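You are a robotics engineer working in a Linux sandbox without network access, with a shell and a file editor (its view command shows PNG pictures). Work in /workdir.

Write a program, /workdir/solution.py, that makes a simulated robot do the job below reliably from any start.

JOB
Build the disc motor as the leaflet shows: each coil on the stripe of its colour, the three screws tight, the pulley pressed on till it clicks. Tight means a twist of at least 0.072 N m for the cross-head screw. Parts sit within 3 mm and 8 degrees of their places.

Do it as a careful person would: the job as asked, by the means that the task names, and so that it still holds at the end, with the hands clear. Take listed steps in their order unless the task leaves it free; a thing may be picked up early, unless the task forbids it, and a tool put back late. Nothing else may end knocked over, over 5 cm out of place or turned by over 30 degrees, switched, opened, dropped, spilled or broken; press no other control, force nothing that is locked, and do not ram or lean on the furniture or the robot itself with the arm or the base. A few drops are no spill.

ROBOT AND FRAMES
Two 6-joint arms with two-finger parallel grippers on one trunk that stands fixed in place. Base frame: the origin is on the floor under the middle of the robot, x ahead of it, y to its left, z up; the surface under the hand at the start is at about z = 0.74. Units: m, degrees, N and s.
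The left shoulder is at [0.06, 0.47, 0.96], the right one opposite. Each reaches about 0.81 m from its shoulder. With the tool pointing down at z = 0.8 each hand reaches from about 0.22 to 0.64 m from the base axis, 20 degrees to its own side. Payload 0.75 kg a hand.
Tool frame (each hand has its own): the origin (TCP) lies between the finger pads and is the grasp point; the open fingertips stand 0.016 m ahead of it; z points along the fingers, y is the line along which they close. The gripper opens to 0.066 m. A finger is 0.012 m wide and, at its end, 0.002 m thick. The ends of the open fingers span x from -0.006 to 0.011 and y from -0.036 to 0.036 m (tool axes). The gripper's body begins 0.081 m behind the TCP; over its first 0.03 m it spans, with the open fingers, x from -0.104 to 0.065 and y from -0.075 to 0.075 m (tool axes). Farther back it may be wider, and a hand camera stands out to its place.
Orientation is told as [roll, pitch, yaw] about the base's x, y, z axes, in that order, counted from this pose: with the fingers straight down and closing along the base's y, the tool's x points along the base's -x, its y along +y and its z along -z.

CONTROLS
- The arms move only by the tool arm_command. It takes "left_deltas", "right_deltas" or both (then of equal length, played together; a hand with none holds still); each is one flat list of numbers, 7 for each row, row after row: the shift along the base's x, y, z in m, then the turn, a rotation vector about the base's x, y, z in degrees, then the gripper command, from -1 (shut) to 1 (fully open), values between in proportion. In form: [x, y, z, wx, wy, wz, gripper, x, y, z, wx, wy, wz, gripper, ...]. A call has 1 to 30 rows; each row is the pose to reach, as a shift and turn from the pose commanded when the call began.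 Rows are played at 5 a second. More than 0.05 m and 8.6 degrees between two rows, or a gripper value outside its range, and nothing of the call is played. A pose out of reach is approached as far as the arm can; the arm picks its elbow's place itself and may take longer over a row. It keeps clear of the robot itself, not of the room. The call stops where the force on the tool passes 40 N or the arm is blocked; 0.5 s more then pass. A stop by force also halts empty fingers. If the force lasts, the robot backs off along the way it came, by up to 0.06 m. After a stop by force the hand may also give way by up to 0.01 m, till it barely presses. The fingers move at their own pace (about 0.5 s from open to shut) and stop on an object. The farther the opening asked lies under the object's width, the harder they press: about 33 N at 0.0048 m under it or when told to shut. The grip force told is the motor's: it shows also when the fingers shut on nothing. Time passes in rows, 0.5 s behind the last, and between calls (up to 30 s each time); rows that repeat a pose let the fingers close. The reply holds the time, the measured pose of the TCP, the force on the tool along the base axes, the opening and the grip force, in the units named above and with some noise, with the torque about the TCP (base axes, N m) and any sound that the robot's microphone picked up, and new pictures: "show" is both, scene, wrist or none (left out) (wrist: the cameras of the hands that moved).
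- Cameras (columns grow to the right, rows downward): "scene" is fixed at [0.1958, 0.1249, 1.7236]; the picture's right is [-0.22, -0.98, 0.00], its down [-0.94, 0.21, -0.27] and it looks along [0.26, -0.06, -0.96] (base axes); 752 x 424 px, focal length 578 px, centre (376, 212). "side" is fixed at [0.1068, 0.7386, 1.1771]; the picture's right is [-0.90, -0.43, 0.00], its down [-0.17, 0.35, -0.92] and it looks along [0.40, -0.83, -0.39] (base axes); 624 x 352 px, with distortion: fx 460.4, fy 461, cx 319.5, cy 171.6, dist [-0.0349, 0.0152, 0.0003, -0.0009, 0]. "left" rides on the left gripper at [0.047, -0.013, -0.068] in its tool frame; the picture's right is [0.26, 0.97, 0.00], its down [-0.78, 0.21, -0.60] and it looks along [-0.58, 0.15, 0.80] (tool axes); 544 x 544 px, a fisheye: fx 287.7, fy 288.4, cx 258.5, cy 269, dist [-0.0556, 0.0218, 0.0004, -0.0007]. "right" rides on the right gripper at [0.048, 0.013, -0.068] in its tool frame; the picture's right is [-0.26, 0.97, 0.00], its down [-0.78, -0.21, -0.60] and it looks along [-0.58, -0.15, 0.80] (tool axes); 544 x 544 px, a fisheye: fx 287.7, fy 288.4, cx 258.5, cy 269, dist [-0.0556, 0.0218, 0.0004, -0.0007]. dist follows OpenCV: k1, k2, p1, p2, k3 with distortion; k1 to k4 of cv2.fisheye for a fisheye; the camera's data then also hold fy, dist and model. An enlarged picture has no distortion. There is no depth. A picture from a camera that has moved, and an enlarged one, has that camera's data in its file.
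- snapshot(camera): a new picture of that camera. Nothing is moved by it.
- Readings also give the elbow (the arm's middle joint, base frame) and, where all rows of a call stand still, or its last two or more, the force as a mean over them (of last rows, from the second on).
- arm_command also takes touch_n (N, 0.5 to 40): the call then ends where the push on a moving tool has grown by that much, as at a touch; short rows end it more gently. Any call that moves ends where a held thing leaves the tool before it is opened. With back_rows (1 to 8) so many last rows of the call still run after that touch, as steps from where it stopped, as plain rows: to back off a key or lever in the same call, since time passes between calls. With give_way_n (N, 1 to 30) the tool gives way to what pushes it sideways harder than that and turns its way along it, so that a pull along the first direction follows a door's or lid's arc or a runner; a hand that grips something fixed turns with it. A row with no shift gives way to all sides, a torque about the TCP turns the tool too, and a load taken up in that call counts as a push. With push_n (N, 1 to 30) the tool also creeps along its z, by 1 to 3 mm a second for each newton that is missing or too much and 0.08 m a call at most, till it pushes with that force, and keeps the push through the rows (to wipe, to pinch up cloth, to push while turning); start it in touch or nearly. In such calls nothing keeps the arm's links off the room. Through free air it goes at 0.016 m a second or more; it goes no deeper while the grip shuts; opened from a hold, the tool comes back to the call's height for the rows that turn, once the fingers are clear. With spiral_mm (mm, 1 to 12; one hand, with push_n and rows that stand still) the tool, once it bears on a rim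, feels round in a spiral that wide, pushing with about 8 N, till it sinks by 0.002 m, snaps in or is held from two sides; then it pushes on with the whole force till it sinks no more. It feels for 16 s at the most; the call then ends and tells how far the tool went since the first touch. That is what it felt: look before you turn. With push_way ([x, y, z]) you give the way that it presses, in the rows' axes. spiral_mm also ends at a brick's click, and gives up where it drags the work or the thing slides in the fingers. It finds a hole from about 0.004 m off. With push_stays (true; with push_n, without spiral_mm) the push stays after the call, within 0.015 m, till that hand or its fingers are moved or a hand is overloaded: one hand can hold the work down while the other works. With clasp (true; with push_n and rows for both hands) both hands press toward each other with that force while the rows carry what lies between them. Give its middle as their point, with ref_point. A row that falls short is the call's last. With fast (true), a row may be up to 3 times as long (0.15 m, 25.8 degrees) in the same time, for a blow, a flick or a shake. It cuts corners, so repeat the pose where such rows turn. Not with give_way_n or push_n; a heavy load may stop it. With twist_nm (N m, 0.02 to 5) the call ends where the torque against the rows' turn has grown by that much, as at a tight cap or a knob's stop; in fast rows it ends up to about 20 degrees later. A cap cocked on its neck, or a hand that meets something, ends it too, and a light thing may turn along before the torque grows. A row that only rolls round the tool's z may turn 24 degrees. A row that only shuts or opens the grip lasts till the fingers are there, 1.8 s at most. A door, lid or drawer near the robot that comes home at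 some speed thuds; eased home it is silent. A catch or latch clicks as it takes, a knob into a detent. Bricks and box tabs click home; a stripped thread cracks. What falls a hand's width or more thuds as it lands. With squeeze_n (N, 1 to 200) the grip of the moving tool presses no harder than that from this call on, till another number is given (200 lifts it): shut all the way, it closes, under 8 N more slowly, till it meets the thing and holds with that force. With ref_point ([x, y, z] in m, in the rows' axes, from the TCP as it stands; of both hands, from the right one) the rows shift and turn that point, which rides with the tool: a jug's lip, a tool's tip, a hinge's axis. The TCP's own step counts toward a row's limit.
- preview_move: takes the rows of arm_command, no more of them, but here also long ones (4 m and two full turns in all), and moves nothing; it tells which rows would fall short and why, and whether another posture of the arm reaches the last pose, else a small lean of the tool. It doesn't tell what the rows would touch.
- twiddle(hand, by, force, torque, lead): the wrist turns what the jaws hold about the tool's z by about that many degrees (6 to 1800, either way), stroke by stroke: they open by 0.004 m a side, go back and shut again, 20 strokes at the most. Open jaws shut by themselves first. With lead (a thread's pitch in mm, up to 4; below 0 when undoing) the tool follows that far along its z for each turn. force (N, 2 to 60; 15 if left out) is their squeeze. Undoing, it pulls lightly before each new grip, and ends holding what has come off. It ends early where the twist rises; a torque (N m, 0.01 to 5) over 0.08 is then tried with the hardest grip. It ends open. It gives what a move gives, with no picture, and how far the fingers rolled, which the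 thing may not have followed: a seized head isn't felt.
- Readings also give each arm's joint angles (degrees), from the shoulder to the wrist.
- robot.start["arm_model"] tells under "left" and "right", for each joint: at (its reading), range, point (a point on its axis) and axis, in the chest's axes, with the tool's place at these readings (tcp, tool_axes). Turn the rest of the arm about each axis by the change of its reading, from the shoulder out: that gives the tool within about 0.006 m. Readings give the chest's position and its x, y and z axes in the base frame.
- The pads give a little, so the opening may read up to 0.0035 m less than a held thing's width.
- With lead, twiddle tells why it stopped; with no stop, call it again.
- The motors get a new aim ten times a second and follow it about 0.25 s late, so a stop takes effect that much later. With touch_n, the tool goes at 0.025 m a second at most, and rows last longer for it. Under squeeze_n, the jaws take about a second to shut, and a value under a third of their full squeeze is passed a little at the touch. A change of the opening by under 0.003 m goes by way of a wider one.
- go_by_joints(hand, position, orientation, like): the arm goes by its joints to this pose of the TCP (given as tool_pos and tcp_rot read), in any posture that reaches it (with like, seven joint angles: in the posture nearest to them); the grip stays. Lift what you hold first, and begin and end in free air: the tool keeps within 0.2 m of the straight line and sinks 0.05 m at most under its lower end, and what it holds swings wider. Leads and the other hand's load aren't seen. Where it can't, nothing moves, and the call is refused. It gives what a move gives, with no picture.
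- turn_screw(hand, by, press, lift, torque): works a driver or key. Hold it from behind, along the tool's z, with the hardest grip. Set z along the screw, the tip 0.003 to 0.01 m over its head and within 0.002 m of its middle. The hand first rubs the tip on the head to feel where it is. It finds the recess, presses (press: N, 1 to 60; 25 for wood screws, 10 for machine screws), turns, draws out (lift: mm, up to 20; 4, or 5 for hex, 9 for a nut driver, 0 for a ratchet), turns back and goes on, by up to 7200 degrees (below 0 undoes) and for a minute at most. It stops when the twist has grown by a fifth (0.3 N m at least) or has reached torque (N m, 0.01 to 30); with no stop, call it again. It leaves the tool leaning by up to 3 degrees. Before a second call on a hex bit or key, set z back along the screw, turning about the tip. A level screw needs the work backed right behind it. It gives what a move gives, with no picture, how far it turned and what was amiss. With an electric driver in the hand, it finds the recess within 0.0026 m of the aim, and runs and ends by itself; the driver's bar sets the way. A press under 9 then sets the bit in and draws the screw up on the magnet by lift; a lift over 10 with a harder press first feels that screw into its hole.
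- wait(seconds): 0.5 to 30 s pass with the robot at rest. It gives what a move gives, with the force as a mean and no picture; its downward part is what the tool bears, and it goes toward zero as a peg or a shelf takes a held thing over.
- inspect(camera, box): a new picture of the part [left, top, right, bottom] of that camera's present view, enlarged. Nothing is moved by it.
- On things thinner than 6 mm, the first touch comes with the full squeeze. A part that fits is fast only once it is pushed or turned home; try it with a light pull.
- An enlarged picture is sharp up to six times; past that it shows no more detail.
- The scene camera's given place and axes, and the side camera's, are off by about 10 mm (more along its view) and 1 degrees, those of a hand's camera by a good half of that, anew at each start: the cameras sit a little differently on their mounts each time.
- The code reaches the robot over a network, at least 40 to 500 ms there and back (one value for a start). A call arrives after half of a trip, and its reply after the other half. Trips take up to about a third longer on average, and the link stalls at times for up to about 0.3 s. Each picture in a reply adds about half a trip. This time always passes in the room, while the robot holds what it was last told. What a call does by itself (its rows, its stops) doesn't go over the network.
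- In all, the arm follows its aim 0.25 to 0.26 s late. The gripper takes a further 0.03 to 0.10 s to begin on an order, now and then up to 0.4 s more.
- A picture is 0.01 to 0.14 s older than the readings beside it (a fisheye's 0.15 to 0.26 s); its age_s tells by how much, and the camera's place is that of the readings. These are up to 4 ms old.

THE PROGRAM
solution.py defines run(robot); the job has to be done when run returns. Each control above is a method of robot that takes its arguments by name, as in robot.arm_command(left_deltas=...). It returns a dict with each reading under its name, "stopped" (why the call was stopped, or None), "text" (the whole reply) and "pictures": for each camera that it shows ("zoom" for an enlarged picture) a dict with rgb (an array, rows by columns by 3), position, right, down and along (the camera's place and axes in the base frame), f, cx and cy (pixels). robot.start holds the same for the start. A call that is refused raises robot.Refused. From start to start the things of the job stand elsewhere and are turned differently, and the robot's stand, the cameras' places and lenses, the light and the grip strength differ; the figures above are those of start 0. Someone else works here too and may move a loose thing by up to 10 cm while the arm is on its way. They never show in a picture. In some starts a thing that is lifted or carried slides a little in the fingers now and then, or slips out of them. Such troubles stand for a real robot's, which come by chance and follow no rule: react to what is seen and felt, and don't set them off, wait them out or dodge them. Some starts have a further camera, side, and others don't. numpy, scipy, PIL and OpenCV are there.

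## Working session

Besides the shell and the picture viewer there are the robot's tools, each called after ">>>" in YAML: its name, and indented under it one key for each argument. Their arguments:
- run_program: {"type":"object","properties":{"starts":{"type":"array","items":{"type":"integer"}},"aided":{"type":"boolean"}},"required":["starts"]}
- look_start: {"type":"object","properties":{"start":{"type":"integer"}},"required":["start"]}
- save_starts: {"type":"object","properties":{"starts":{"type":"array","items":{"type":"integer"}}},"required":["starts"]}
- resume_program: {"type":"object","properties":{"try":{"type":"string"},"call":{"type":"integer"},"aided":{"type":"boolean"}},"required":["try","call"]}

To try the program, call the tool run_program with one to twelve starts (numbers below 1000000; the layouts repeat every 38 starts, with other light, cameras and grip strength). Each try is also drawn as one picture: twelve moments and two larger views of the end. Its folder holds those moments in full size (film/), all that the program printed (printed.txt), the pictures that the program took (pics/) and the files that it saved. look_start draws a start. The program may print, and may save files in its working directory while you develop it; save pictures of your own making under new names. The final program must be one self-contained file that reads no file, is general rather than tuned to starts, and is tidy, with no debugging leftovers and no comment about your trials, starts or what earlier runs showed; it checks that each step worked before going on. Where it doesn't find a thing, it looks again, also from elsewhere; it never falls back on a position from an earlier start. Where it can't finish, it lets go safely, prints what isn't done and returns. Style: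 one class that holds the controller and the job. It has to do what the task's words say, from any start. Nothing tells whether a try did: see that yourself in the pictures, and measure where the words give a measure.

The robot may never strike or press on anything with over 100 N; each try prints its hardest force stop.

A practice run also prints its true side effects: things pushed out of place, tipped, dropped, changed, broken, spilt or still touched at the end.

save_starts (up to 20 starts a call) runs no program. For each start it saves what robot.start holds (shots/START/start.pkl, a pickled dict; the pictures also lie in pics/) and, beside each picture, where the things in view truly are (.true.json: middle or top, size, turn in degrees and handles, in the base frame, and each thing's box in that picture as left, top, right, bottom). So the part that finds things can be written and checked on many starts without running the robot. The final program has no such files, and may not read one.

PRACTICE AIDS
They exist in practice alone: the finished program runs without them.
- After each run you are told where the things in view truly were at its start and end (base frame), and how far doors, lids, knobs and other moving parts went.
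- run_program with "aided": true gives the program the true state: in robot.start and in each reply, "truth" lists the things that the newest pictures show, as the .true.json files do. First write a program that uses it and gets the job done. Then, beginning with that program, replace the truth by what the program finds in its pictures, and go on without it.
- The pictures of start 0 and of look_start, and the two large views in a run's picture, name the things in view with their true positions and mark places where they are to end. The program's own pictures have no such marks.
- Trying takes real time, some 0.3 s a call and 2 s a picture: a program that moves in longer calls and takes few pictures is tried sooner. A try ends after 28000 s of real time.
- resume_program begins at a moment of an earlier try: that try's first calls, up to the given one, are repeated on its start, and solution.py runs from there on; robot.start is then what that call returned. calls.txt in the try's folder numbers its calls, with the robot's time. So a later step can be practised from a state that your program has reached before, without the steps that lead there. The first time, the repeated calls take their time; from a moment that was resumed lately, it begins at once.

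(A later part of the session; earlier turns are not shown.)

```bash
cd /workdir; ls; wc -l src/*.py dev.py xh.py lib.py; cat mk.sh
```

```text
bp.pkl
bp2.pkl
cal006.pkl
dev.py
ed.py
fz.pkl
lay.py
lib.py
mk.sh
mont.py
old
pics
runs
sh.py
shots
solution.py
src
start0
v
x1.py
x2.py
x3.py
x4.py
x5.py
x6.py
x7.py
x8.py
x9.py
xh.py
   99 src/a_geom.py
  278 src/b_view.py
  125 src/c_arm.py
  102 src/d_kit.py
   53 src/e_room.py
   53 src/e_set.py
   61 src/f_find.py
  171 src/m_motion.py
  106 src/n_look.py
   78 src/o_take.py
   82 src/p_put.py
   79 dev.py
   20 xh.py
   84 lib.py
 1391 total
#!/bin/bash
# mk.sh experiment.py [resume state]  |  mk.sh final
cd /workdir
if [ "$1" = final ]; then cat src/[a-z]_*.py > solution.py; else
{ cat src/[a-y]_*.py; if [ -n "$2" ]; then echo "RESUME='/workdir/runs/$2'"; else echo "RESUME=None"; fi; cat dev.py xh.py $1; } > solution.py; fi
python3 -c "import ast;ast.parse(open('solution.py').read())"
```

```bash
cd /workdir; cat src/a_geom.py src/b_view.py
```

```text
"""Builds the disc motor of the leaflet with two soft-jointed arms and the cameras on their hands.

Lengths are in mm, angles in degrees (those of joints in radians); poses are 4 x 4 matrices.
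"""
import math
from itertools import product
from types import SimpleNamespace as Record

import cv2
import numpy as np
from scipy.optimize import least_squares
from scipy.spatial import ConvexHull
from scipy.spatial.transform import Rotation

# ---------------------------------------------------------------------------------------------------- geometry

X, Y, UP = np.eye(3)


def unit(v):
    v = np.asarray(v, float)
    return v / np.maximum(np.linalg.norm(v, axis=-1, keepdims=True), 1e-12)


def span(a, b):
    """The level distance between two points."""
    return math.hypot(a[0] - b[0], a[1] - b[1])


def turn(axis, degrees):
    return cv2.Rodrigues(unit(axis) * math.radians(degrees))[0]


def pose(rot=None, at=(0, 0, 0)):
    out = np.eye(4)
    if rot is not None:
        out[:3, :3] = rot
    out[:3, 3] = at
    return out


def spun(degrees, at=(0, 0, 0)):
    return pose(turn(UP, degrees), at)


def inv(t):
    return pose(t[:3, :3].T, -t[:3, :3].T @ t[:3, 3])


def apply(t, points):
    return np.asarray(points, float) @ t[:3, :3].T + t[:3, 3]


def shifted(t, by):
    return pose(t[:3, :3], t[:3, 3] + by)


def nudge(t, d):
    """The pose shifted by d[:3] and turned about its own origin by the rotation vector d[3:] (radians)."""
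    return pose(cv2.Rodrigues(np.array(d[3:], float))[0] @ t[:3, :3], t[:3, 3] + d[:3])


def offset(a, b):
    """The six numbers d for which nudge(b, d) is a."""
    return np.r_[a[:3, 3] - b[:3, 3], Rotation.from_matrix(a[:3, :3] @ b[:3, :3].T).as_rotvec()]


def angle(a, b):
    return math.degrees(math.acos(np.clip(unit(a) @ unit(b), -1, 1)))


def swing(a, b):
    """The least rotation that takes direction a to direction b."""
    axis = np.cross(unit(a), unit(b))
    return turn(axis if np.linalg.norm(axis) > 1e-9 else np.cross(a, (0.3, 0.8, 0.5)), angle(a, b))


def heading(v):
    return math.degrees(math.atan2(v[1], v[0]))


def polar(radius, degrees, z=0.0):
    return np.array([radius * math.cos(math.radians(degrees)), radius * math.sin(math.radians(degrees)), z])


def wrap(degrees, period=360.0):
    return (degrees + period / 2) % period - period / 2


def ramp(x, lo, hi):
    return np.clip((x - lo) / (hi - lo), 0, 1)


def firmness(shift, degrees, axes=np.eye(3)):
    """Information matrix of a pose that is known to these spreads (one number, or one for each of the axes)."""
    both = np.kron(np.eye(2), axes)
    return both @ np.diag(np.r_[np.ones(3) / np.square(shift), np.ones(3) / np.square(np.radians(degrees))]) @ both.T


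# ---------------------------------------------------------------------------------------------------- pictures

ANY, RED, YELLOW, BLUE, ORANGE, BRASS, DARK, WIRE, PLAIN, GREEN = range(10)


def make_view(picture, white):
    """A picture with its lens, the told place of its camera and the believed one. White is the board's colour."""
    u, _, vt = np.linalg.svd(np.c_[picture["right"], picture["down"], picture["along"]])
    told = pose(u @ vt, np.array(picture["position"]) * 1000)
    rgb = np.array(picture["rgb"], np.float32)
    return Record(rgb=cv2.GaussianBlur(rgb, (0, 0), 0.8), told=told, at=told, white=white, screens=np.zeros((0, 3, 3)),
                  focal=np.array([picture["f"], picture.get("fy", picture["f"])], float),
                  centre=np.array([picture["cx"], picture["cy"]], float) - 0.5, size=np.array(rgb.shape[1::-1]),
                  fisheye=picture.get("model") == "fisheye", dist=np.r_[picture.get("dist", []), np.zeros(4)][:4])


def view_with(view, **changes):
    return Record(**{**vars(view), **changes})


def bend(view, r):
    k, square = view.dist, r * r
    return r * (1 + square * (k[0] + square * (k[1] + square * (k[2] + square * k[3])))) if view.fisheye else r


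def project(view, points):
    c = (np.asarray(points, float) - view.at[:3, 3]) @ view.at[:3, :3]
    side = np.maximum(np.hypot(c[..., 0], c[..., 1]), 1e-9)
    r = np.arctan2(side, c[..., 2]) if view.fisheye else side / np.maximum(c[..., 2], 1e-3)
    return c[..., :2] * (bend(view, np.minimum(r, 1.8)) / side)[..., None] * view.focal + view.centre


def rays(view, pixels):
    q = (np.asarray(pixels, float) - view.centre) / view.focal
    r = seen = np.maximum(np.linalg.norm(q, axis=-1), 1e-9)
    for _ in range(5):
        r = r * seen / bend(view, r)
    theta = r if view.fisheye else np.arctan(r)
    return np.concatenate([q * (np.sin(theta) / seen)[..., None], np.cos(theta)[..., None]], -1) @ view.at[:3, :3].T


def on_level(view, pixels, z):
    d = rays(view, pixels)
    return view.at[:3, 3] + d * ((z - view.at[2, 3]) / np.minimum(d[..., 2], -1e-3))[..., None]


def in_frame(view, pixels, margin=4):
    inside = np.all((pixels >= margin) & (pixels <= view.size - 1 - margin), axis=-1)
    if view.fisheye:
        inside &= np.linalg.norm(pixels - view.centre, axis=-1) < view.focal[0] - margin
    return inside


def sample(image, pixels):
    """The image's values at a two-dimensional array of pixels."""
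    return cv2.remap(image, np.asarray(pixels, np.float32), None, cv2.INTER_LINEAR, borderMode=cv2.BORDER_REPLICATE)


def suits(rgb, paint):
    """How well colours (1 is the board's grey) suit a paint, from 0 to 1."""
    r, g, b = rgb[..., 0], rgb[..., 1], rgb[..., 2]
    top = np.maximum(np.maximum(r, g), b) + 0.05
    if paint == RED:
        return ramp((r - g) / top, 0.2, 0.42) * ramp((g - b) / top, 0.22, 0.1)
    if paint == YELLOW:
        return ramp((g - b) / top, 0.15, 0.4) * ramp(g / (r + 0.02), 0.62, 0.72) * ramp(r / (g + 0.02), 0.8, 0.95)
    if paint == BLUE:
        return ramp((b - g) / top, 0.12, 0.3) * ramp((b - r) / top, 0.2, 0.4)
    if paint == ORANGE:
        return ramp((r - g) / top, 0.22, 0.36) * ramp((g - b) / top, 0.12, 0.22)
    if paint == BRASS:
        return ramp((g - b) / top, 0.15, 0.35)
    if paint == DARK:
        return ramp(top, 0.95, 0.65) * ramp((g - r) / top, 0.45, 0.25)
    if paint == WIRE:
        return ramp((g - b) / top, 0.05, 0.2)
    if paint == PLAIN:
        return ramp((top - np.minimum(np.minimum(r, g), b)) / top, 0.42, 0.25)
    if paint == GREEN:
        return ramp((g - r) / top, 0.3, 0.5) * ramp((b - r) / top, 0.2, 0.4) * ramp((b - g) / top, 0.25, 0.1)
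    return np.ones_like(r)


# ---------------------------------------------------------------------------------------------------- shapes


def ring(radius, z, n=32, at=(0, 0), half=(99, 99)):
    """Points on a level circle, cut off by a rectangle of the given half sizes."""
    a = np.arange(n) * 2 * np.pi / n
    way = np.c_[np.cos(a), np.sin(a)]
    reach = np.minimum(radius, (np.array(half) / np.maximum(abs(way), 1e-9)).min(1))
    return np.c_[at[:2] + reach[:, None] * way, np.full(n, float(z))]


def oblong(x0, x1, y0, y1, z):
    return np.array([[x0, y0, z], [x1, y0, z], [x1, y1, z], [x0, y1, z]], float)


def surface(faces=(), paint=ANY):
    """A shape: painted triangles, and edges with the normals and paints of the faces on their two sides."""
    faces = np.reshape(faces, (-1, 3, 3))
    faces = faces[np.linalg.norm(np.cross(faces[:, 1] - faces[:, 0], faces[:, 2] - faces[:, 0]), axis=1) > 1e-6]
    return Record(faces=faces, paint=np.full(len(faces), paint), ends=np.zeros((0, 2, 3)), normals=np.zeros((0, 2, 3)),
                  sides=np.zeros((0, 2), int), sharp=np.zeros(0, bool))


def edges(a, b, normals, sides, sharp):
    keep, out = np.linalg.norm(a - b, axis=1) > 1e-6, surface()
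    out.ends, out.normals = np.stack([a, b], 1)[keep], np.stack(normals, 1)[keep]
    out.sides, out.sharp = np.tile(sides, (keep.sum(), 1)), np.broadcast_to(sharp, keep.shape)[keep]
    return out


def joined(*shapes):
    return Record(**{key: np.concatenate([getattr(s, key) for s in shapes]) for key in vars(shapes[0])})


def placed(shape, t):
    return Record(**{**vars(shape), "faces": apply(t, shape.faces), "ends": apply(t, shape.ends),
                     "normals": shape.normals @ t[:3, :3].T})


def loft(rings, paints, quiet=()):
    """Rings run anticlockwise, from the underside round the outside to the top; quiet ones show only in outline."""
    v = np.array(rings, float)
    w = np.roll(v, -1, axis=1)
    normal = unit(np.cross(w[1:] - v[:-1], v[1:] - w[:-1]))
    paints, pieces = np.broadcast_to(paints, len(v) - 1), []
    for k, paint in enumerate(paints):
        pieces.append(surface([np.stack([v[k], w[k], w[k + 1]], 1), np.stack([v[k], w[k + 1], v[k + 1]], 1)], paint))
        before = np.roll(normal[k], 1, axis=0)
        crease = (before * normal[k]).sum(1)
        if crease.min() < 0.99999:
            pieces.append(edges(v[k], v[k + 1], (before, normal[k]), (paint, paint), crease < 0.5))
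    for k in range(len(v)):
        lo, hi = max(k - 1, 0), min(k, len(v) - 2)
        pieces.append(edges(v[k], w[k], (normal[hi], normal[lo]), (paints[hi], paints[lo]), k not in quiet))
    return joined(*pieces)


def lathe(profile, paints, n=32, at=(0, 0), quiet=(0,)):
    return loft([ring(r, z, n, at) for r, z in profile], paints, quiet)


def block(x0, x1, y0, y1, z0, z1, paint=ANY):
    x, y = (x0 + x1) / 2, (y0 + y1) / 2
    return loft([oblong(x, x, y, y, z0), oblong(x0, x1, y0, y1, z0), oblong(x0, x1, y0, y1, z1), oblong(x, x, y, y, z1)],
                paint)


def mark(v, paint, around):
    """A flat four-cornered mark on a surface that faces up."""
    up = np.tile(UP, (4, 1))
    return joined(surface([v[[0, 1, 2]], v[[0, 2, 3]]], paint), edges(v, np.roll(v, -1, 0), (up, up), (paint, around), True))


def outline(shape, eye, step):
    """Points about a step apart on the edges that an eye may see, as edge numbers and shares of their length."""
    sight = unit(eye - shape.ends.mean(1))
    facing = np.einsum("ikj,ij->ik", shape.normals, sight)
    used = np.flatnonzero((facing[:, 0] * facing[:, 1] < 0) | (shape.sharp & (facing.min(1) > 0.08)))
    length = np.linalg.norm(np.cross(shape.ends[used, 1] - shape.ends[used, 0], sight[used]), axis=1)
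    run = np.r_[0, np.cumsum(length)]
    marks = np.arange(step / 2, run[-1], step)
    k = np.searchsorted(run, marks) - 1
    return used[k], (marks - run[k]) / length[k]


def cast(faces, eye, ways):
    """For each ray from the eye, the distance to the first face that it meets, and that face's number."""
    a, b, c = (faces[:, k] - eye for k in range(3))
    normal = np.cross(b - a, c - a)
    level = (a * normal).sum(1)
    front = np.flatnonzero(level < 0)
    a, b, c, normal, level = a[front], b[front], c[front], normal[front], level[front]
    inside = np.ones((len(ways), len(front)), bool)
    for p, q in ((a, b), (b, c), (c, a)):
        inside &= ways.astype(np.float32) @ unit(np.cross(p, q)).T.astype(np.float32) <= 1e-7
    i, j = np.nonzero(inside)
    reach = level[j] / np.minimum((ways[i] * normal[j]).sum(1), -1e-12)
    order = np.argsort(-reach)
    far, hit = np.full(len(ways), np.inf), np.zeros(len(ways), int)
    far[i[order]], hit[i[order]] = reach[order], front[j[order]]
    return far, hit


def unhidden(faces, eye, points):
    far = np.linalg.norm(points - eye, axis=1)
    return cast(faces, eye, (points - eye) / far[:, None])[0] > far - 0.6


# ---------------------------------------------------------------------------------------------------- fitting


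def trace(shape, at, view, search, count):
    """Points on the edges of a shape as a view should show them, each with the steps in colour found across it."""
    eye = apply(inv(at), view.at[:3, 3])
    edge, share = outline(shape, eye, 0.5)
    along = shape.ends[edge, 1] - shape.ends[edge, 0]
    local = shape.ends[edge, 0] + share[:, None] * along
    pixels = project(view, apply(at, local))
    keep = np.flatnonzero(in_frame(view, pixels))
    keep = keep[np.linspace(0, len(keep) - 1, min(len(keep), int(1.6 * count))).astype(int)]
    keep = keep[unhidden(np.r_[shape.faces, apply(inv(at), view.screens)], eye, local[keep])]
    if len(keep) < 8:
        return None
    edge, local, pixels = edge[keep], local[keep], pixels[keep]
    along = unit(project(view, apply(at, local + 0.05 * unit(along[keep]))) - pixels)
    across = np.c_[along[:, 1], -along[:, 0]]
    steps = np.arange(-search - 4, search + 5)
    grid = pixels[:, None] + steps[None, :, None] * across[:, None]
    profile = sum(sample(view.rgb, grid + k * along[:, None]) for k in (-1.5, 0, 1.5)) / 3
    slope = (profile[:, 2:] - profile[:, :-2]) / np.sqrt((profile[:, 1:-1].mean(2, keepdims=True) + 25) / 125)
    grey = slope.mean(2)
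    step = np.sqrt(grey ** 2 + 2 * ((slope - grey[..., None]) ** 2).mean(2))
    left, mid, right = step[:, 2:-4], step[:, 3:-3], step[:, 4:-2]
    peak = (mid >= left) & (mid > right)
    found = steps[4:-4] + np.where(peak, 0.5 * (left - right) / np.minimum(left - 2 * mid + right, -1e-6), 0)
    strength = np.where(peak, mid ** 2 / (mid ** 2 + 64), 0)
    sides = np.where(np.einsum("ikj,ij->ik", shape.normals[edge], eye - local) > 0, shape.sides[edge], ANY)
    odds = np.ones_like(strength)
    for k, part in enumerate((profile[:, 7:-1], profile[:, 1:-7])):
        for paint in set(sides[:, k]) - {ANY}:
            odds[sides[:, k] == paint] *= suits(part[sides[:, k] == paint] / view.white, paint)
    return Record(view=view, edge=edge, share=share[keep], local=local, pixels=pixels, across=across, found=found,
                  search=search, strength=strength * (0.15 + 0.85 * odds))


def pulls(traced, at, spread):
    """How strongly each step in colour draws its point when the shape is at this pose, and how far off it is."""
    moved = ((project(traced.view, apply(at, traced.local)) - traced.pixels) * traced.across).sum(1)
    miss = traced.found - moved[:, None]
    return traced.strength * np.exp(-0.5 * (miss / spread) ** 2), miss


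def slopes(traced, at):
    points = apply(at, traced.local)
    moved = project(traced.view, points + 0.01 * np.r_[np.zeros((1, 3)), np.eye(3)][:, None])
    d = ((moved[1:] - moved[0]) * traced.across).sum(2).T * 100
    return np.c_[d, np.cross(points - at[:3, 3], d)]


def fit(shape, guess, views, firm, searches, count=200, prior=None):
    """The pose at which a shape's edges lie on those in the views, held by a prior. Searches tells, pass by pass,
    how many mm from the guess they are looked for."""
    at, prior = guess, guess if prior is None else prior
    for search in searches:
        traces = [trace(shape, at, view, int(np.clip(search * view.focal[0] / np.linalg.norm(at[:3, 3] - view.at[:3, 3]), 3, 60)),
                        count) for view in views]
        traces = [t for t in traces if t]
        if not traces:
            return Record(at=guess, score=0.0, count=0, info=np.zeros((6, 6)))
        rates = [slopes(t, at) for t in traces]
        for share in np.geomspace(1 / 2, 1 / 7, 6):
            info, push = np.zeros((6, 6)), np.zeros(6)
            for traced, rate in zip(traces, rates):
                spread = max(0.8, traced.search * share)
                pull, miss = pulls(traced, at, spread)
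                total = pull.sum(1)
                weighted = rate.T / (total + 0.15) * min(1.0, 120 / len(total)) / spread ** 2
                info += weighted * total @ rate
                push += weighted @ (pull * miss).sum(1)
            at = nudge(at, np.linalg.solve(info + firm, push + firm @ offset(prior, at)))
    support = np.concatenate([pulls(t, at, max(1.0, t.search / 7))[0].max(1) for t in traces])
    return Record(at=at, score=support.mean(), count=len(support), info=info)


def best_fit(shape, guesses, views, firm, searches, count=200):
    """Fits many guesses roughly, and fewer and fewer of them more finely."""
    tries = [Record(prior=guess, at=guess) for guess in guesses]
    for search in searches:
        rough = count if search == searches[-1] else count // 2
        for one in tries:
            vars(one).update(vars(fit(shape, one.at, views, firm, (search,), rough, one.prior)))
        tries = sorted(tries, key=lambda one: -one.score)[:max(2, len(tries) // 2)]
    return tries[0]
```

```bash
cd /workdir; cat src/c_arm.py src/d_kit.py
```

```text
# ---------------------------------------------------------------------------------------------------- arms

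JOINT_AXES = np.eye(3)[[2, 1, 1, 0, 1, 0]]  # azimuth, shoulder, elbow, forearm roll, wrist pitch, wrist roll
FLANGE = np.array([[0.0, 0, 1], [0, 1, 0], [-1, 0, 0]])
FINGERS_DOWN = np.diag([-1.0, 1, -1])
# Spreads of what the readings don't tell: the zero of each joint, the arm's foot and the camera's mount.
DOUBT = np.r_[np.radians([0.3, 0.6, 0.6, 2, 2, 2]), 25, 25, 8, np.radians([1.2, 1.2, 4]), 7, 7, 7, np.radians([0.7] * 3)]
TIP = np.array([3.0, 0, 16])  # the middle of the fingertips in the tool's frame
OPEN = 66.0


def make_arm(hand, start):
    model = start["arm_model"][hand]
    shoulder, elbow, wrist = (np.array(model["point"][k]) * 1000 for k in (1, 3, 5))
    links = np.linalg.norm([elbow - shoulder, wrist - elbow, np.array(model["tcp"]) * 1000 - wrist], axis=1)
    read = read_pose(start, hand)
    return Record(hand=hand, shoulder=shoulder + np.array(start["chest position"]) * 1000, links=links,
                  errors=np.zeros(len(DOUBT)), sightings=[], camera=inv(read) @ make_view(start["pictures"][hand], 1).told,
                  white=np.full(3, 110.0), read=read, aim=None, sag=np.zeros(6), opening=OPEN,
                  gap=OPEN, held=None, hold=None, width=0.0)


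def read_pose(reply, hand):
    rot = Rotation.from_euler("xyz", reply[hand + "_tcp_rot"], degrees=True).as_matrix()
    return pose(rot @ FINGERS_DOWN, np.array(reply[hand + "_tool_pos"]) * 1000)


def frames(arm, q):
    """The tool's pose as it would be read, and a point and the direction of each joint's axis."""
    rot, at, points, axes = np.eye(3), arm.shoulder, [], []
    for turned, axis, link in zip(q, JOINT_AXES, (0, arm.links[0], arm.links[1], 0, 0, arm.links[2])):
        points.append(at)
        axes.append(rot @ axis)
        rot = rot @ cv2.Rodrigues(axis * turned)[0]
        at = at + rot[:, 0] * link
    return pose(rot @ FLANGE, at), np.array(points), np.array(axes)


def joints(arm, tool):
    a, b, c = arm.links
    w = tool[:3, 3] - c * tool[:3, 2] - arm.shoulder
    d = min(np.linalg.norm(w), a + b - 1e-3)
    azimuth = math.atan2(w[1], w[0])
    lift = -math.atan2(w[2], math.hypot(w[0], w[1])) - math.acos(max(-1, min(1, (a * a + d * d - b * b) / (2 * a * d))))
    elbow = math.acos(max(-1, min(1, (d * d - a * a - b * b) / (2 * a * b))))
    ca, sa, ce, se = math.cos(azimuth), math.sin(azimuth), math.cos(lift + elbow), math.sin(lift + elbow)
    m = np.array([[ca * ce, sa * ce, -se], [-sa, ca, 0], [ca * se, sa * se, ce]]) @ tool[:3, :3] @ FLANGE.T
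    return np.array([azimuth, lift, elbow, math.atan2(m[1, 0], -m[2, 0]), math.acos(max(-1, min(1, m[0, 0]))),
                     math.atan2(m[0, 1], m[0, 2])])


def footing(arm, errors):
    return nudge(pose(None, arm.shoulder), errors[6:12]) @ pose(None, -arm.shoulder)


def true_tool(arm, q, errors=None):
    """Where the tool is when the joints read q."""
    errors = arm.errors if errors is None else errors
    return footing(arm, errors) @ frames(arm, q + errors[:6])[0]


def true_camera(arm, errors=None):
    """The camera's pose in the tool's frame."""
    return nudge(arm.camera, (arm.errors if errors is None else errors)[12:])


def joints_for(arm, tool):
    """What the joints read when the tool truly is at this pose."""
    return joints(arm, inv(footing(arm, arm.errors)) @ tool) - arm.errors[:6]


def tool_of(arm):
    return true_tool(arm, joints(arm, arm.read))


def aim_for(arm, q, way=0.0):
    """The pose to command for joint readings q: against gravity, and against friction in joints that move some way."""
    reach = span(frames(arm, q)[0][:3, 3], arm.shoulder)
    sag, friction = (0, -0.0023 * reach, -0.48, 0, 0, 0), (0.08, 0.2 + 0.0013 * reach, 0.42, 0.18, 0.26, 0.15)
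    return frames(arm, q + arm.sag + np.radians(sag) + np.radians(friction) * way)[0]


def freedom(q):
    """By how many degrees the joints are inside the range in which the arm moves well."""
    _, lift, elbow, roll, pitch, spin = np.degrees(q)
    return min(-lift - 10, lift + 150, elbow - 14, 150 - elbow, 100 - abs(roll), pitch - 14, 120 - pitch, 170 - abs(spin))


def strain(q):
    """How awkward a posture is for fine work."""
    _, lift, elbow, roll, pitch, spin = np.degrees(q)
    return ((max(0, 60 - elbow) / 17) ** 2 + (max(0, 35 - pitch) / 12) ** 2 + (roll / 45) ** 2 + (spin / 150) ** 4
            + (max(0, lift + 16) / 5) ** 2)


def tool_axes(azimuth, tilt, spin=0.0):
    """A tool that points down, leans its fingers by tilt towards the azimuth and is spun about its own axis."""
    return turn(UP, azimuth) @ turn(Y, -tilt) @ FINGERS_DOWN @ turn(UP, spin)


def calibrate(arm):
    """Finds the errors that best explain all sightings of the base and of the hand's own fingers."""
    def misses(scaled):
        errors = scaled * DOUBT
        camera = true_camera(arm, errors)
        return np.concatenate([scaled] + [
            s.weight @ offset((np.eye(4) if s.q is None else true_tool(arm, s.q, errors)) @ camera @ s.seen, s.truth)
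            for s in arm.sightings])
    arm.errors = least_squares(misses, arm.errors / DOUBT, loss="soft_l1", f_scale=2.5, max_nfev=8).x * DOUBT


def register(arm, view):
    """Places a view of the hand's camera, and the fingers that hide parts of it, by the arm's present calibration."""
    view.tool = true_tool(arm, view.q)
    view.at, view.white = view.tool @ true_camera(arm) @ view.lens, arm.white
    view.screens = apply(view.tool, finger_shape(view.gap, whole=True).faces)
    return view


def sighting(view, found, truth, slack, q=None):
    """A fitted pose as the camera saw it, weighted by the fit's own spread and a slack on top of it."""
    spread = np.linalg.inv(found.info + np.eye(6) * 1e-6) * 4 + np.linalg.inv(slack)
    return Record(q=q, seen=view.lens @ inv(view.at) @ found.at, truth=truth, weight=np.linalg.cholesky(np.linalg.inv(spread)).T)


# ---------------------------------------------------------------------------------------------------- the kit

TABLE, BOARD = 740.0, 749.0
POSTS, CORES = (0, 120, 240), (30, 90, 150, 210, 270, 330)


def finger_shape(gap, whole=False):
    """Both fingers in the tool's frame: their straight ends, or all that they may hide."""
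    rings = [(-17.5, 17.3, 4.5, 21.7, -28), (-1.5, 8.5, 0.05, 1.8, 16.1), (3, 3, 1, 1, 16.1)]
    if whole:
        rings = [(-38, 30, 7, 33, -84), (-27, 33, 5, 32, -50)] + [(-20, 20, 3.5, 23.5, -28), (-2.3, 9.3, -0.4, 2.4, 16.7),
                                                                  (3, 3, 1, 1, 16.7)]
    return joined(*(loft([oblong(x0, x1, *sorted([side * (gap / 2 + y0), side * (gap / 2 + y1)]), z)
                          for x0, x1, y0, y1, z in rings], DARK, (0,)) for side in (-1, 1)))


def base_shape(stripes=(ANY,) * 6):
    pieces = [lathe([(75, 0), (74.7, 12), (16.2, 12), (15.2, 11), (15.2, 7), (6.9, 7), (6.9, 0)], PLAIN, 64, quiet=(0, 6))]
    for way in POSTS:
        pieces.append(lathe([(7, 12), (7, 60), (4.75, 60), (4.75, 62.4), (4.15, 63), (2.7, 63), (2.7, 50)], PLAIN, 20,
                            polar(64, way), (2, 3, 6)))
    for way, paint in zip(CORES, stripes):
        core = loft([oblong(38 - h, 38 + h, -h, h, z) for h, z in ((3.7, 12), (3.7, 28), (2.5, 30.3), (0, 30.3))], ANY)
        pieces.append(placed(joined(core, mark(oblong(27, 72, -8, 8, 12.15), paint, PLAIN)), spun(way)))
    return joined(*pieces)


def coil_shape(paint):
    def flange(z, bevel=0.0):
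        return ring(13.94 - bevel, z, 24, half=(13 - bevel, 11.93 - bevel))
    bore = [ring(9, z, 24, half=(4.13, 4.13)) for z in (9.28, -9.28)]
    rings = bore + [flange(-9.28, 0.4), flange(-8.88), flange(-8.1), ring(10, -8.1, 24), ring(10, 8.1, 24), flange(8.1),
                    flange(8.88), flange(9.28, 0.4)] + bore[:1]
    strip = mark(oblong(-11.83, 11.83, -5.22, 5.22, 9.43), ANY, paint)
    return joined(loft(rings, [paint] * 5 + [WIRE] + [paint] * 3 + [ANY], (0, 2, 3, 4, 5, 6, 7, 8, 9)), strip)


def bearing_shape():
    half = [(4.96, 4), (5.44, 4.5), (7.85, 4.5), (12.4, 4.5), (14.4, 4.5), (15, 3.9)]
    paints = [ANY, ANY, DARK, ANY, ANY]
    return lathe(half[:1] + [(r, -z) for r, z in half] + half[::-1], [ANY] + paints + [ANY] + paints[::-1])


def sleeve_shape():
    half = [(5.12, 5.9), (5.75, 6.55), (8.6, 6.55), (9, 6.15)]
    return lathe(half[:1] + [(r, -z) for r, z in half] + half[::-1], BRASS, 24)


def pulley_shape():
    half = [(4, 8), (16, 8), (16, 5), (13.2, 1.2)]
    return lathe(half[:1] + [(r, -z) for r, z in half] + half[::-1], ORANGE)


def screw_shape():
    return lathe([(0, -10), (2.05, -10), (2.55, -9.5), (2.55, 5.9), (4.68, 5.9), (4.68, 8.3), (4.43, 9.4), (3.79, 10), (3.02, 10),
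                  (0, 7)], ANY, 24, quiet=(0, 2, 3, 5, 6, 9))


def rotor_shape():
    shaft = lathe([(0, -31), (3.2, -31), (4.2, -30), (4.2, -22), (8, -22), (8, -4), (50, -4), (50, 0), (10.7, 0),
                   (10.7, 11.4), (4.2, 11.4), (4.2, 34.4), (3.8, 34.9), (3.8, 52), (2.8, 53), (0, 53)],
                  [ANY] * 5 + [DARK] * 3 + [ANY] * 7, 40, quiet=(0, 15))
    return joined(shaft, *(lathe([(9.1, 0), (9.1, 1), (0, 1)], ANY, 16, polar(38.1, 45 * k)) for k in range(8)))


def plate_shape():
    hub = lathe([(10.5, 3.5), (10.5, 0), (22, 0), (22, 9.8), (16.2, 9.8), (15.2, 8.8), (15.2, 3.5), (10.5, 3.5)], PLAIN)
    arm = joined(block(20, 57.2, -7.9, 7.9, 0.01, 5.5, PLAIN),
                 lathe([(2.96, 5.51), (2.96, 0), (10.5, 0), (10.5, 5.51), (2.96, 5.51)], PLAIN, 24, (64, 0)))
    return joined(hub, *(placed(arm, spun(way)) for way in POSTS))


BOARD_EDGES = (-170, 110, -285, 285)  # in the frame of the base


def board_shape():
    x0, x1, y0, y1 = BOARD_EDGES
    return loft([oblong(x0, x1, y0, y1, TABLE - BOARD), oblong(x0, x1, y0, y1, 0), oblong(0, 0, 0, 0, 0)], [ANY, PLAIN])


def fixtures_shape():
    """What stands on the board: the base's nest, and the pegs and holders of the parts and of the screwdriver."""
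    pegs = [(*polar(82.6, way)[:2], 6.5, 10.7) for way in (60, -60, 150, -150)]
    pegs += [(-87.1, y, 4.5, 10.6) for y in (-16.6, 16.6)] + [(-130, 50, 3.8, 7.6), (-130, -10, 2.8, 7.6)]
    pegs += [(-125, y, 8, 8) for y in (-83, -115, -147)] + [(x, y, 3.6, 9.5) for x in (10, 65) for y in (136, 187.5, 239)]
    pegs += [(x, 115, r, z) for x in (-65, -125) for r, z in ((9, 7.5), (4, 14))] + [(25, -190, 14, 14), (25, -190, 9.5, 19)]
    pegs += [(-90, 214.5, 17, 16.5), (-115, -235, 14, 42)]
    return joined(block(-95, -74, -11.5, 11.5, 0, 10), lathe([(12, 42), (20, 75), (20, 98), (0, 100)], ANY, 16, (-115, -238)),
                  *(lathe([(r, 0), (r, z), (0, z)], ANY, 16, (x, y)) for x, y, r, z in pegs))


def off_board(base, points):
    """How far points lie outside the board's outline; below zero, inside it."""
    x0, x1, y0, y1 = BOARD_EDGES
    p = apply(inv(base), points)
    return np.maximum(np.maximum(x0 - p[..., 0], p[..., 0] - x1), np.maximum(y0 - p[..., 1], p[..., 1] - y1))


def ground(base, points, margin=0.0):
    return np.where(off_board(base, points) < margin, BOARD, TABLE)
```

```bash
cd /workdir; cat src/e_room.py src/e_set.py src/f_find.py
```

```text
# ---------------------------------------------------------------------------------------------------- clearance


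def hull(points):
    """A convex solid: its corners and the planes of its faces."""
    found = ConvexHull(points)
    return Record(corners=np.asarray(points, float)[found.vertices], planes=np.unique(found.equations.round(4), axis=0))


def dots(shape, step):
    """Points about a step apart on those faces of a shape that don't look down."""
    a, b, c = shape.faces.transpose(1, 0, 2)
    normal = np.cross(b - a, c - a)
    area = np.linalg.norm(normal, axis=1) / 2 * (unit(normal)[:, 2] > -0.9)
    chance = np.random.default_rng(0)
    k = chance.choice(len(area), int(6 * area.sum() / step ** 2), p=area / area.sum())
    u, v = np.sort(chance.random((2, len(k), 1)), axis=0)
    points = np.r_[a, a[k] * u + b[k] * (v - u) + c[k] * (1 - v)]
    return points[np.unique(np.round(points / step), axis=0, return_index=True)[1]]


def box(x0, x1, y0, y1, z0, z1):
    return np.r_[oblong(x0, x1, y0, y1, z0), oblong(x0, x1, y0, y1, z1)]


FINGER_END = hull(np.r_[oblong(-1.5, 8.5, 0, 1.8, 16.1), oblong(-17.5, 17.3, 4.5, 21.7, -28)])
FINGER_ROOT = hull(np.r_[oblong(-17.5, 17.3, 4.5, 21.7, -28), oblong(-26, 31, 6, 31, -48), oblong(-38, 30, 8, 32, -84)])
BODY = [hull(box(*sizes)) for sizes in ((-36, 36, -76, 76, -200, -81), (30, 68, -32, 32, -105, -56),
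                                        (-106, -30, -36, 36, -160, -92))]


def distance(solid, points):
    """About how far the nearest of the points is from a convex solid; below zero, inside it."""
    return (points @ solid.planes[:, :3].T + solid.planes[:, 3]).max(1).min(initial=99.0)


def clearance(base, obstacles, tool, gap, load=None):
    """How near the fingertips, and how near the rest of the hand or its load, come to the obstacles or the ground."""
    near = apply(inv(tool), obstacles[np.abs(obstacles - tool[:3, 3]).max(1) < 200])
    folded = np.c_[near[:, 0], np.abs(near[:, 1]) - gap / 2, near[:, 2]]

    def above(corners):
        points = apply(tool, corners)
        return (points[:, 2] - ground(base, points, 1.0)).min()

    def finger(solid):
        corners = solid.corners + (0, gap / 2, 0)
        return min(distance(solid, folded), above(np.r_[corners, corners * (1, -1, 1)]))

    rest = [finger(FINGER_ROOT)] + [min(distance(s, near), above(s.corners)) for s in BODY + ([load] if load else [])]
    return finger(FINGER_END), min(rest)


# ---------------------------------------------------------------------------------------------------- the parts


def make_grip(way, point, width, depth, cost=0.0):
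    """The fingers close on a point of a part, along its y turned by way, and their tips reach that deep past it."""
    return Record(at=pose(turn(UP, way) @ FINGERS_DOWN, point), width=width, depth=depth, cost=cost)


def holding(grip, pitch):
    """The tool's pose in the part's frame, when it is pitched about the line along which the fingers close."""
    return grip.at @ pose(turn(Y, pitch)) @ pose(None, UP * grip.depth - TIP)


def make_kind(name, shape, paint, period, grips, pitches, flips=False):
    """A kind of part. It fits its place again after a turn by period (0: by any angle) and, if it flips, upside down."""
    corners = shape.faces.reshape(-1, 3)
    return Record(name=name, shape=shape, paint=paint, period=period, grips=grips, pitches=pitches, flips=flips,
                  dots=dots(shape, 2.5), hull=hull(np.unique(corners.round(2), axis=0)), foot=corners[:, 2].min(),
                  top=corners[:, 2].max(), radius=np.linalg.norm(corners, axis=1).max())


def coil_kind(name, paint):
    grips = [make_grip(way, (0, 0, 8.6), width, 8, cost)
             for way, width, cost in ((0, 23.8, 0), (90, 26, 0.3), (50, 27.9, 1), (130, 27.9, 1))]
    return make_kind(name, coil_shape(paint), paint, 180, grips, 60)


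COILS = {RED: coil_kind("red coil", RED), YELLOW: coil_kind("yellow coil", YELLOW), BLUE: coil_kind("blue coil", BLUE)}
BEARING = make_kind("bearing", bearing_shape(), ANY, 0, [make_grip(0, (0, 0, 2.5), 30, 2.5)], 45, flips=True)
SLEEVE = make_kind("sleeve", sleeve_shape(), BRASS, 0, [make_grip(0, (0, 0, 1.5), 18, 3.5)], 60, flips=True)
PULLEY = make_kind("pulley", pulley_shape(), ORANGE, 0, [make_grip(0, (0, 0, 6.5), 32, 7)], 60, flips=True)
SCREW = make_kind("screw", screw_shape(), ANY, 0, [make_grip(0, (0, 0, 7.6), 9.2, 3)], 60)
ROTOR = make_kind("rotor", rotor_shape(), DARK, 0, [make_grip(0, (0, 0, 44), 7.6, 6)], 55)
PLATE = make_kind("plate", plate_shape(), ANY, 120, [make_grip(way, (38, 0, 2.7), 15.8, 4) for way in (0, 180)], 45)


def turns(kind):
    return range(0, 360, kind.period or 15)


def lined_up(kind, seat, at):
    """Of the poses in which a part fits a seat, the one that is turned least from its present pose."""
    local = inv(seat) @ at
    yaw = heading(swing(local[:3, 2], UP) @ local[:3, 0])
    return seat @ spun(yaw - wrap(yaw, kind.period) if kind.period else yaw)


def resting(base, kind, rot, point):
    """The pose, with these axes and over this point, in which a part touches the board or the table."""
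    corners = kind.hull.corners @ rot.T + (point[0], point[1], 0)
    return pose(rot, (point[0], point[1], (ground(base, corners) - corners[:, 2]).max()))


# ---------------------------------------------------------------------------------------------------- finding


def plan_picture(view, x, y, z):
    """What a view shows of a level grid, in shares of the board's grey, and where it shows the grid at all."""
    grid = np.stack(np.broadcast_arrays(x[:, None], y[None], z), -1)
    pixels = project(view, grid)
    return sample(view.rgb, pixels) / view.white, in_frame(view, pixels) & (sample(hidden_pixels(view), pixels) == 0)


def hidden_pixels(view):
    mask = np.zeros(view.rgb.shape[:2], np.uint8)
    share = np.linspace(0, 1, 6)[:, None, None, None]
    rims = project(view, view.screens * (1 - share) + np.roll(view.screens, -1, 1) * share)
    for rim in rims.transpose(1, 2, 0, 3).reshape(-1, 18, 2):
        cv2.fillPoly(mask, [rim.astype(np.int32)], 255)
    return cv2.dilate(mask, np.ones((5, 5), np.uint8))


def rough_white(view):
    rgb = view.rgb[::4, ::4].reshape(-1, 3)
    return np.percentile(rgb[(rgb.min(1) > 0.55 * rgb.max(1)) & (rgb.max(1) > 60)], 35, axis=0)


def find_base(view):
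    """Looks for the star of six stripes, and fits the base there."""
    x, y, k = np.arange(150, 800, 3.0), np.arange(-550, 550, 3.0), np.arange(-30, 31) * 3.0
    rgb, seen = plan_picture(view, x, y, BOARD + 12)
    vivid = seen * np.max([suits(rgb, paint) for paint in (RED, YELLOW, BLUE)], axis=0).astype(np.float32)
    radius, way = np.hypot(k[:, None], k[None]), np.degrees(np.arctan2(k[None], k[:, None]))
    peaks = []
    for yaw in (0, 15, -30, -15):
        stripe = (abs(np.radians(wrap(way - yaw - 30, 60))) * radius < 8) & (radius > 30) & (radius < 72)
        match = cv2.filter2D(vivid, -1, stripe / stripe.sum() - (radius < 90) / (radius < 90).sum())
        for _ in range(2):
            i, j = np.unravel_index(match.argmax(), match.shape)
            peaks.append((match[i, j], x[i], y[j], yaw))
            cv2.circle(match, (int(j), int(i)), 12, 0, -1)
    guesses = [spun(yaw + more, (x, y, BOARD)) for _, x, y, yaw in sorted(peaks)[-4:] for more in (0, 60)]
    found = best_fit(base_shape(), guesses, [view], firmness(20, 5), (24, 14, 8, 4, 2), 300)
    x0, x1, y0, y1 = BOARD_EDGES
    inside = np.stack(np.broadcast_arrays(np.linspace(x0, x1, 12)[:, None], np.linspace(y0, y1, 24), 0), -1)

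    def greenness(at):
        return suits(sample(view.rgb, project(view, apply(at, inside))) / view.white, GREEN).mean()

    found.at = min((found.at @ spun(way) for way in POSTS), key=greenness)
    return found


def board_white(views, base):
    x0, x1, y0, y1 = BOARD_EDGES
    x, y = np.arange(x0 + 10, x1 - 10, 8.0), np.arange(y0 + 10, y1 - 10, 8.0)
    shown = []
    for view in views:
        local = view_with(view, at=inv(base) @ view.at, screens=apply(inv(base), view.screens), white=1)
        rgb, seen = plan_picture(local, x, y, 0.0)
        shown.append(rgb[seen & (np.hypot(x[:, None], y[None]) > 90)])
    return np.median(np.concatenate(shown), axis=0)
```

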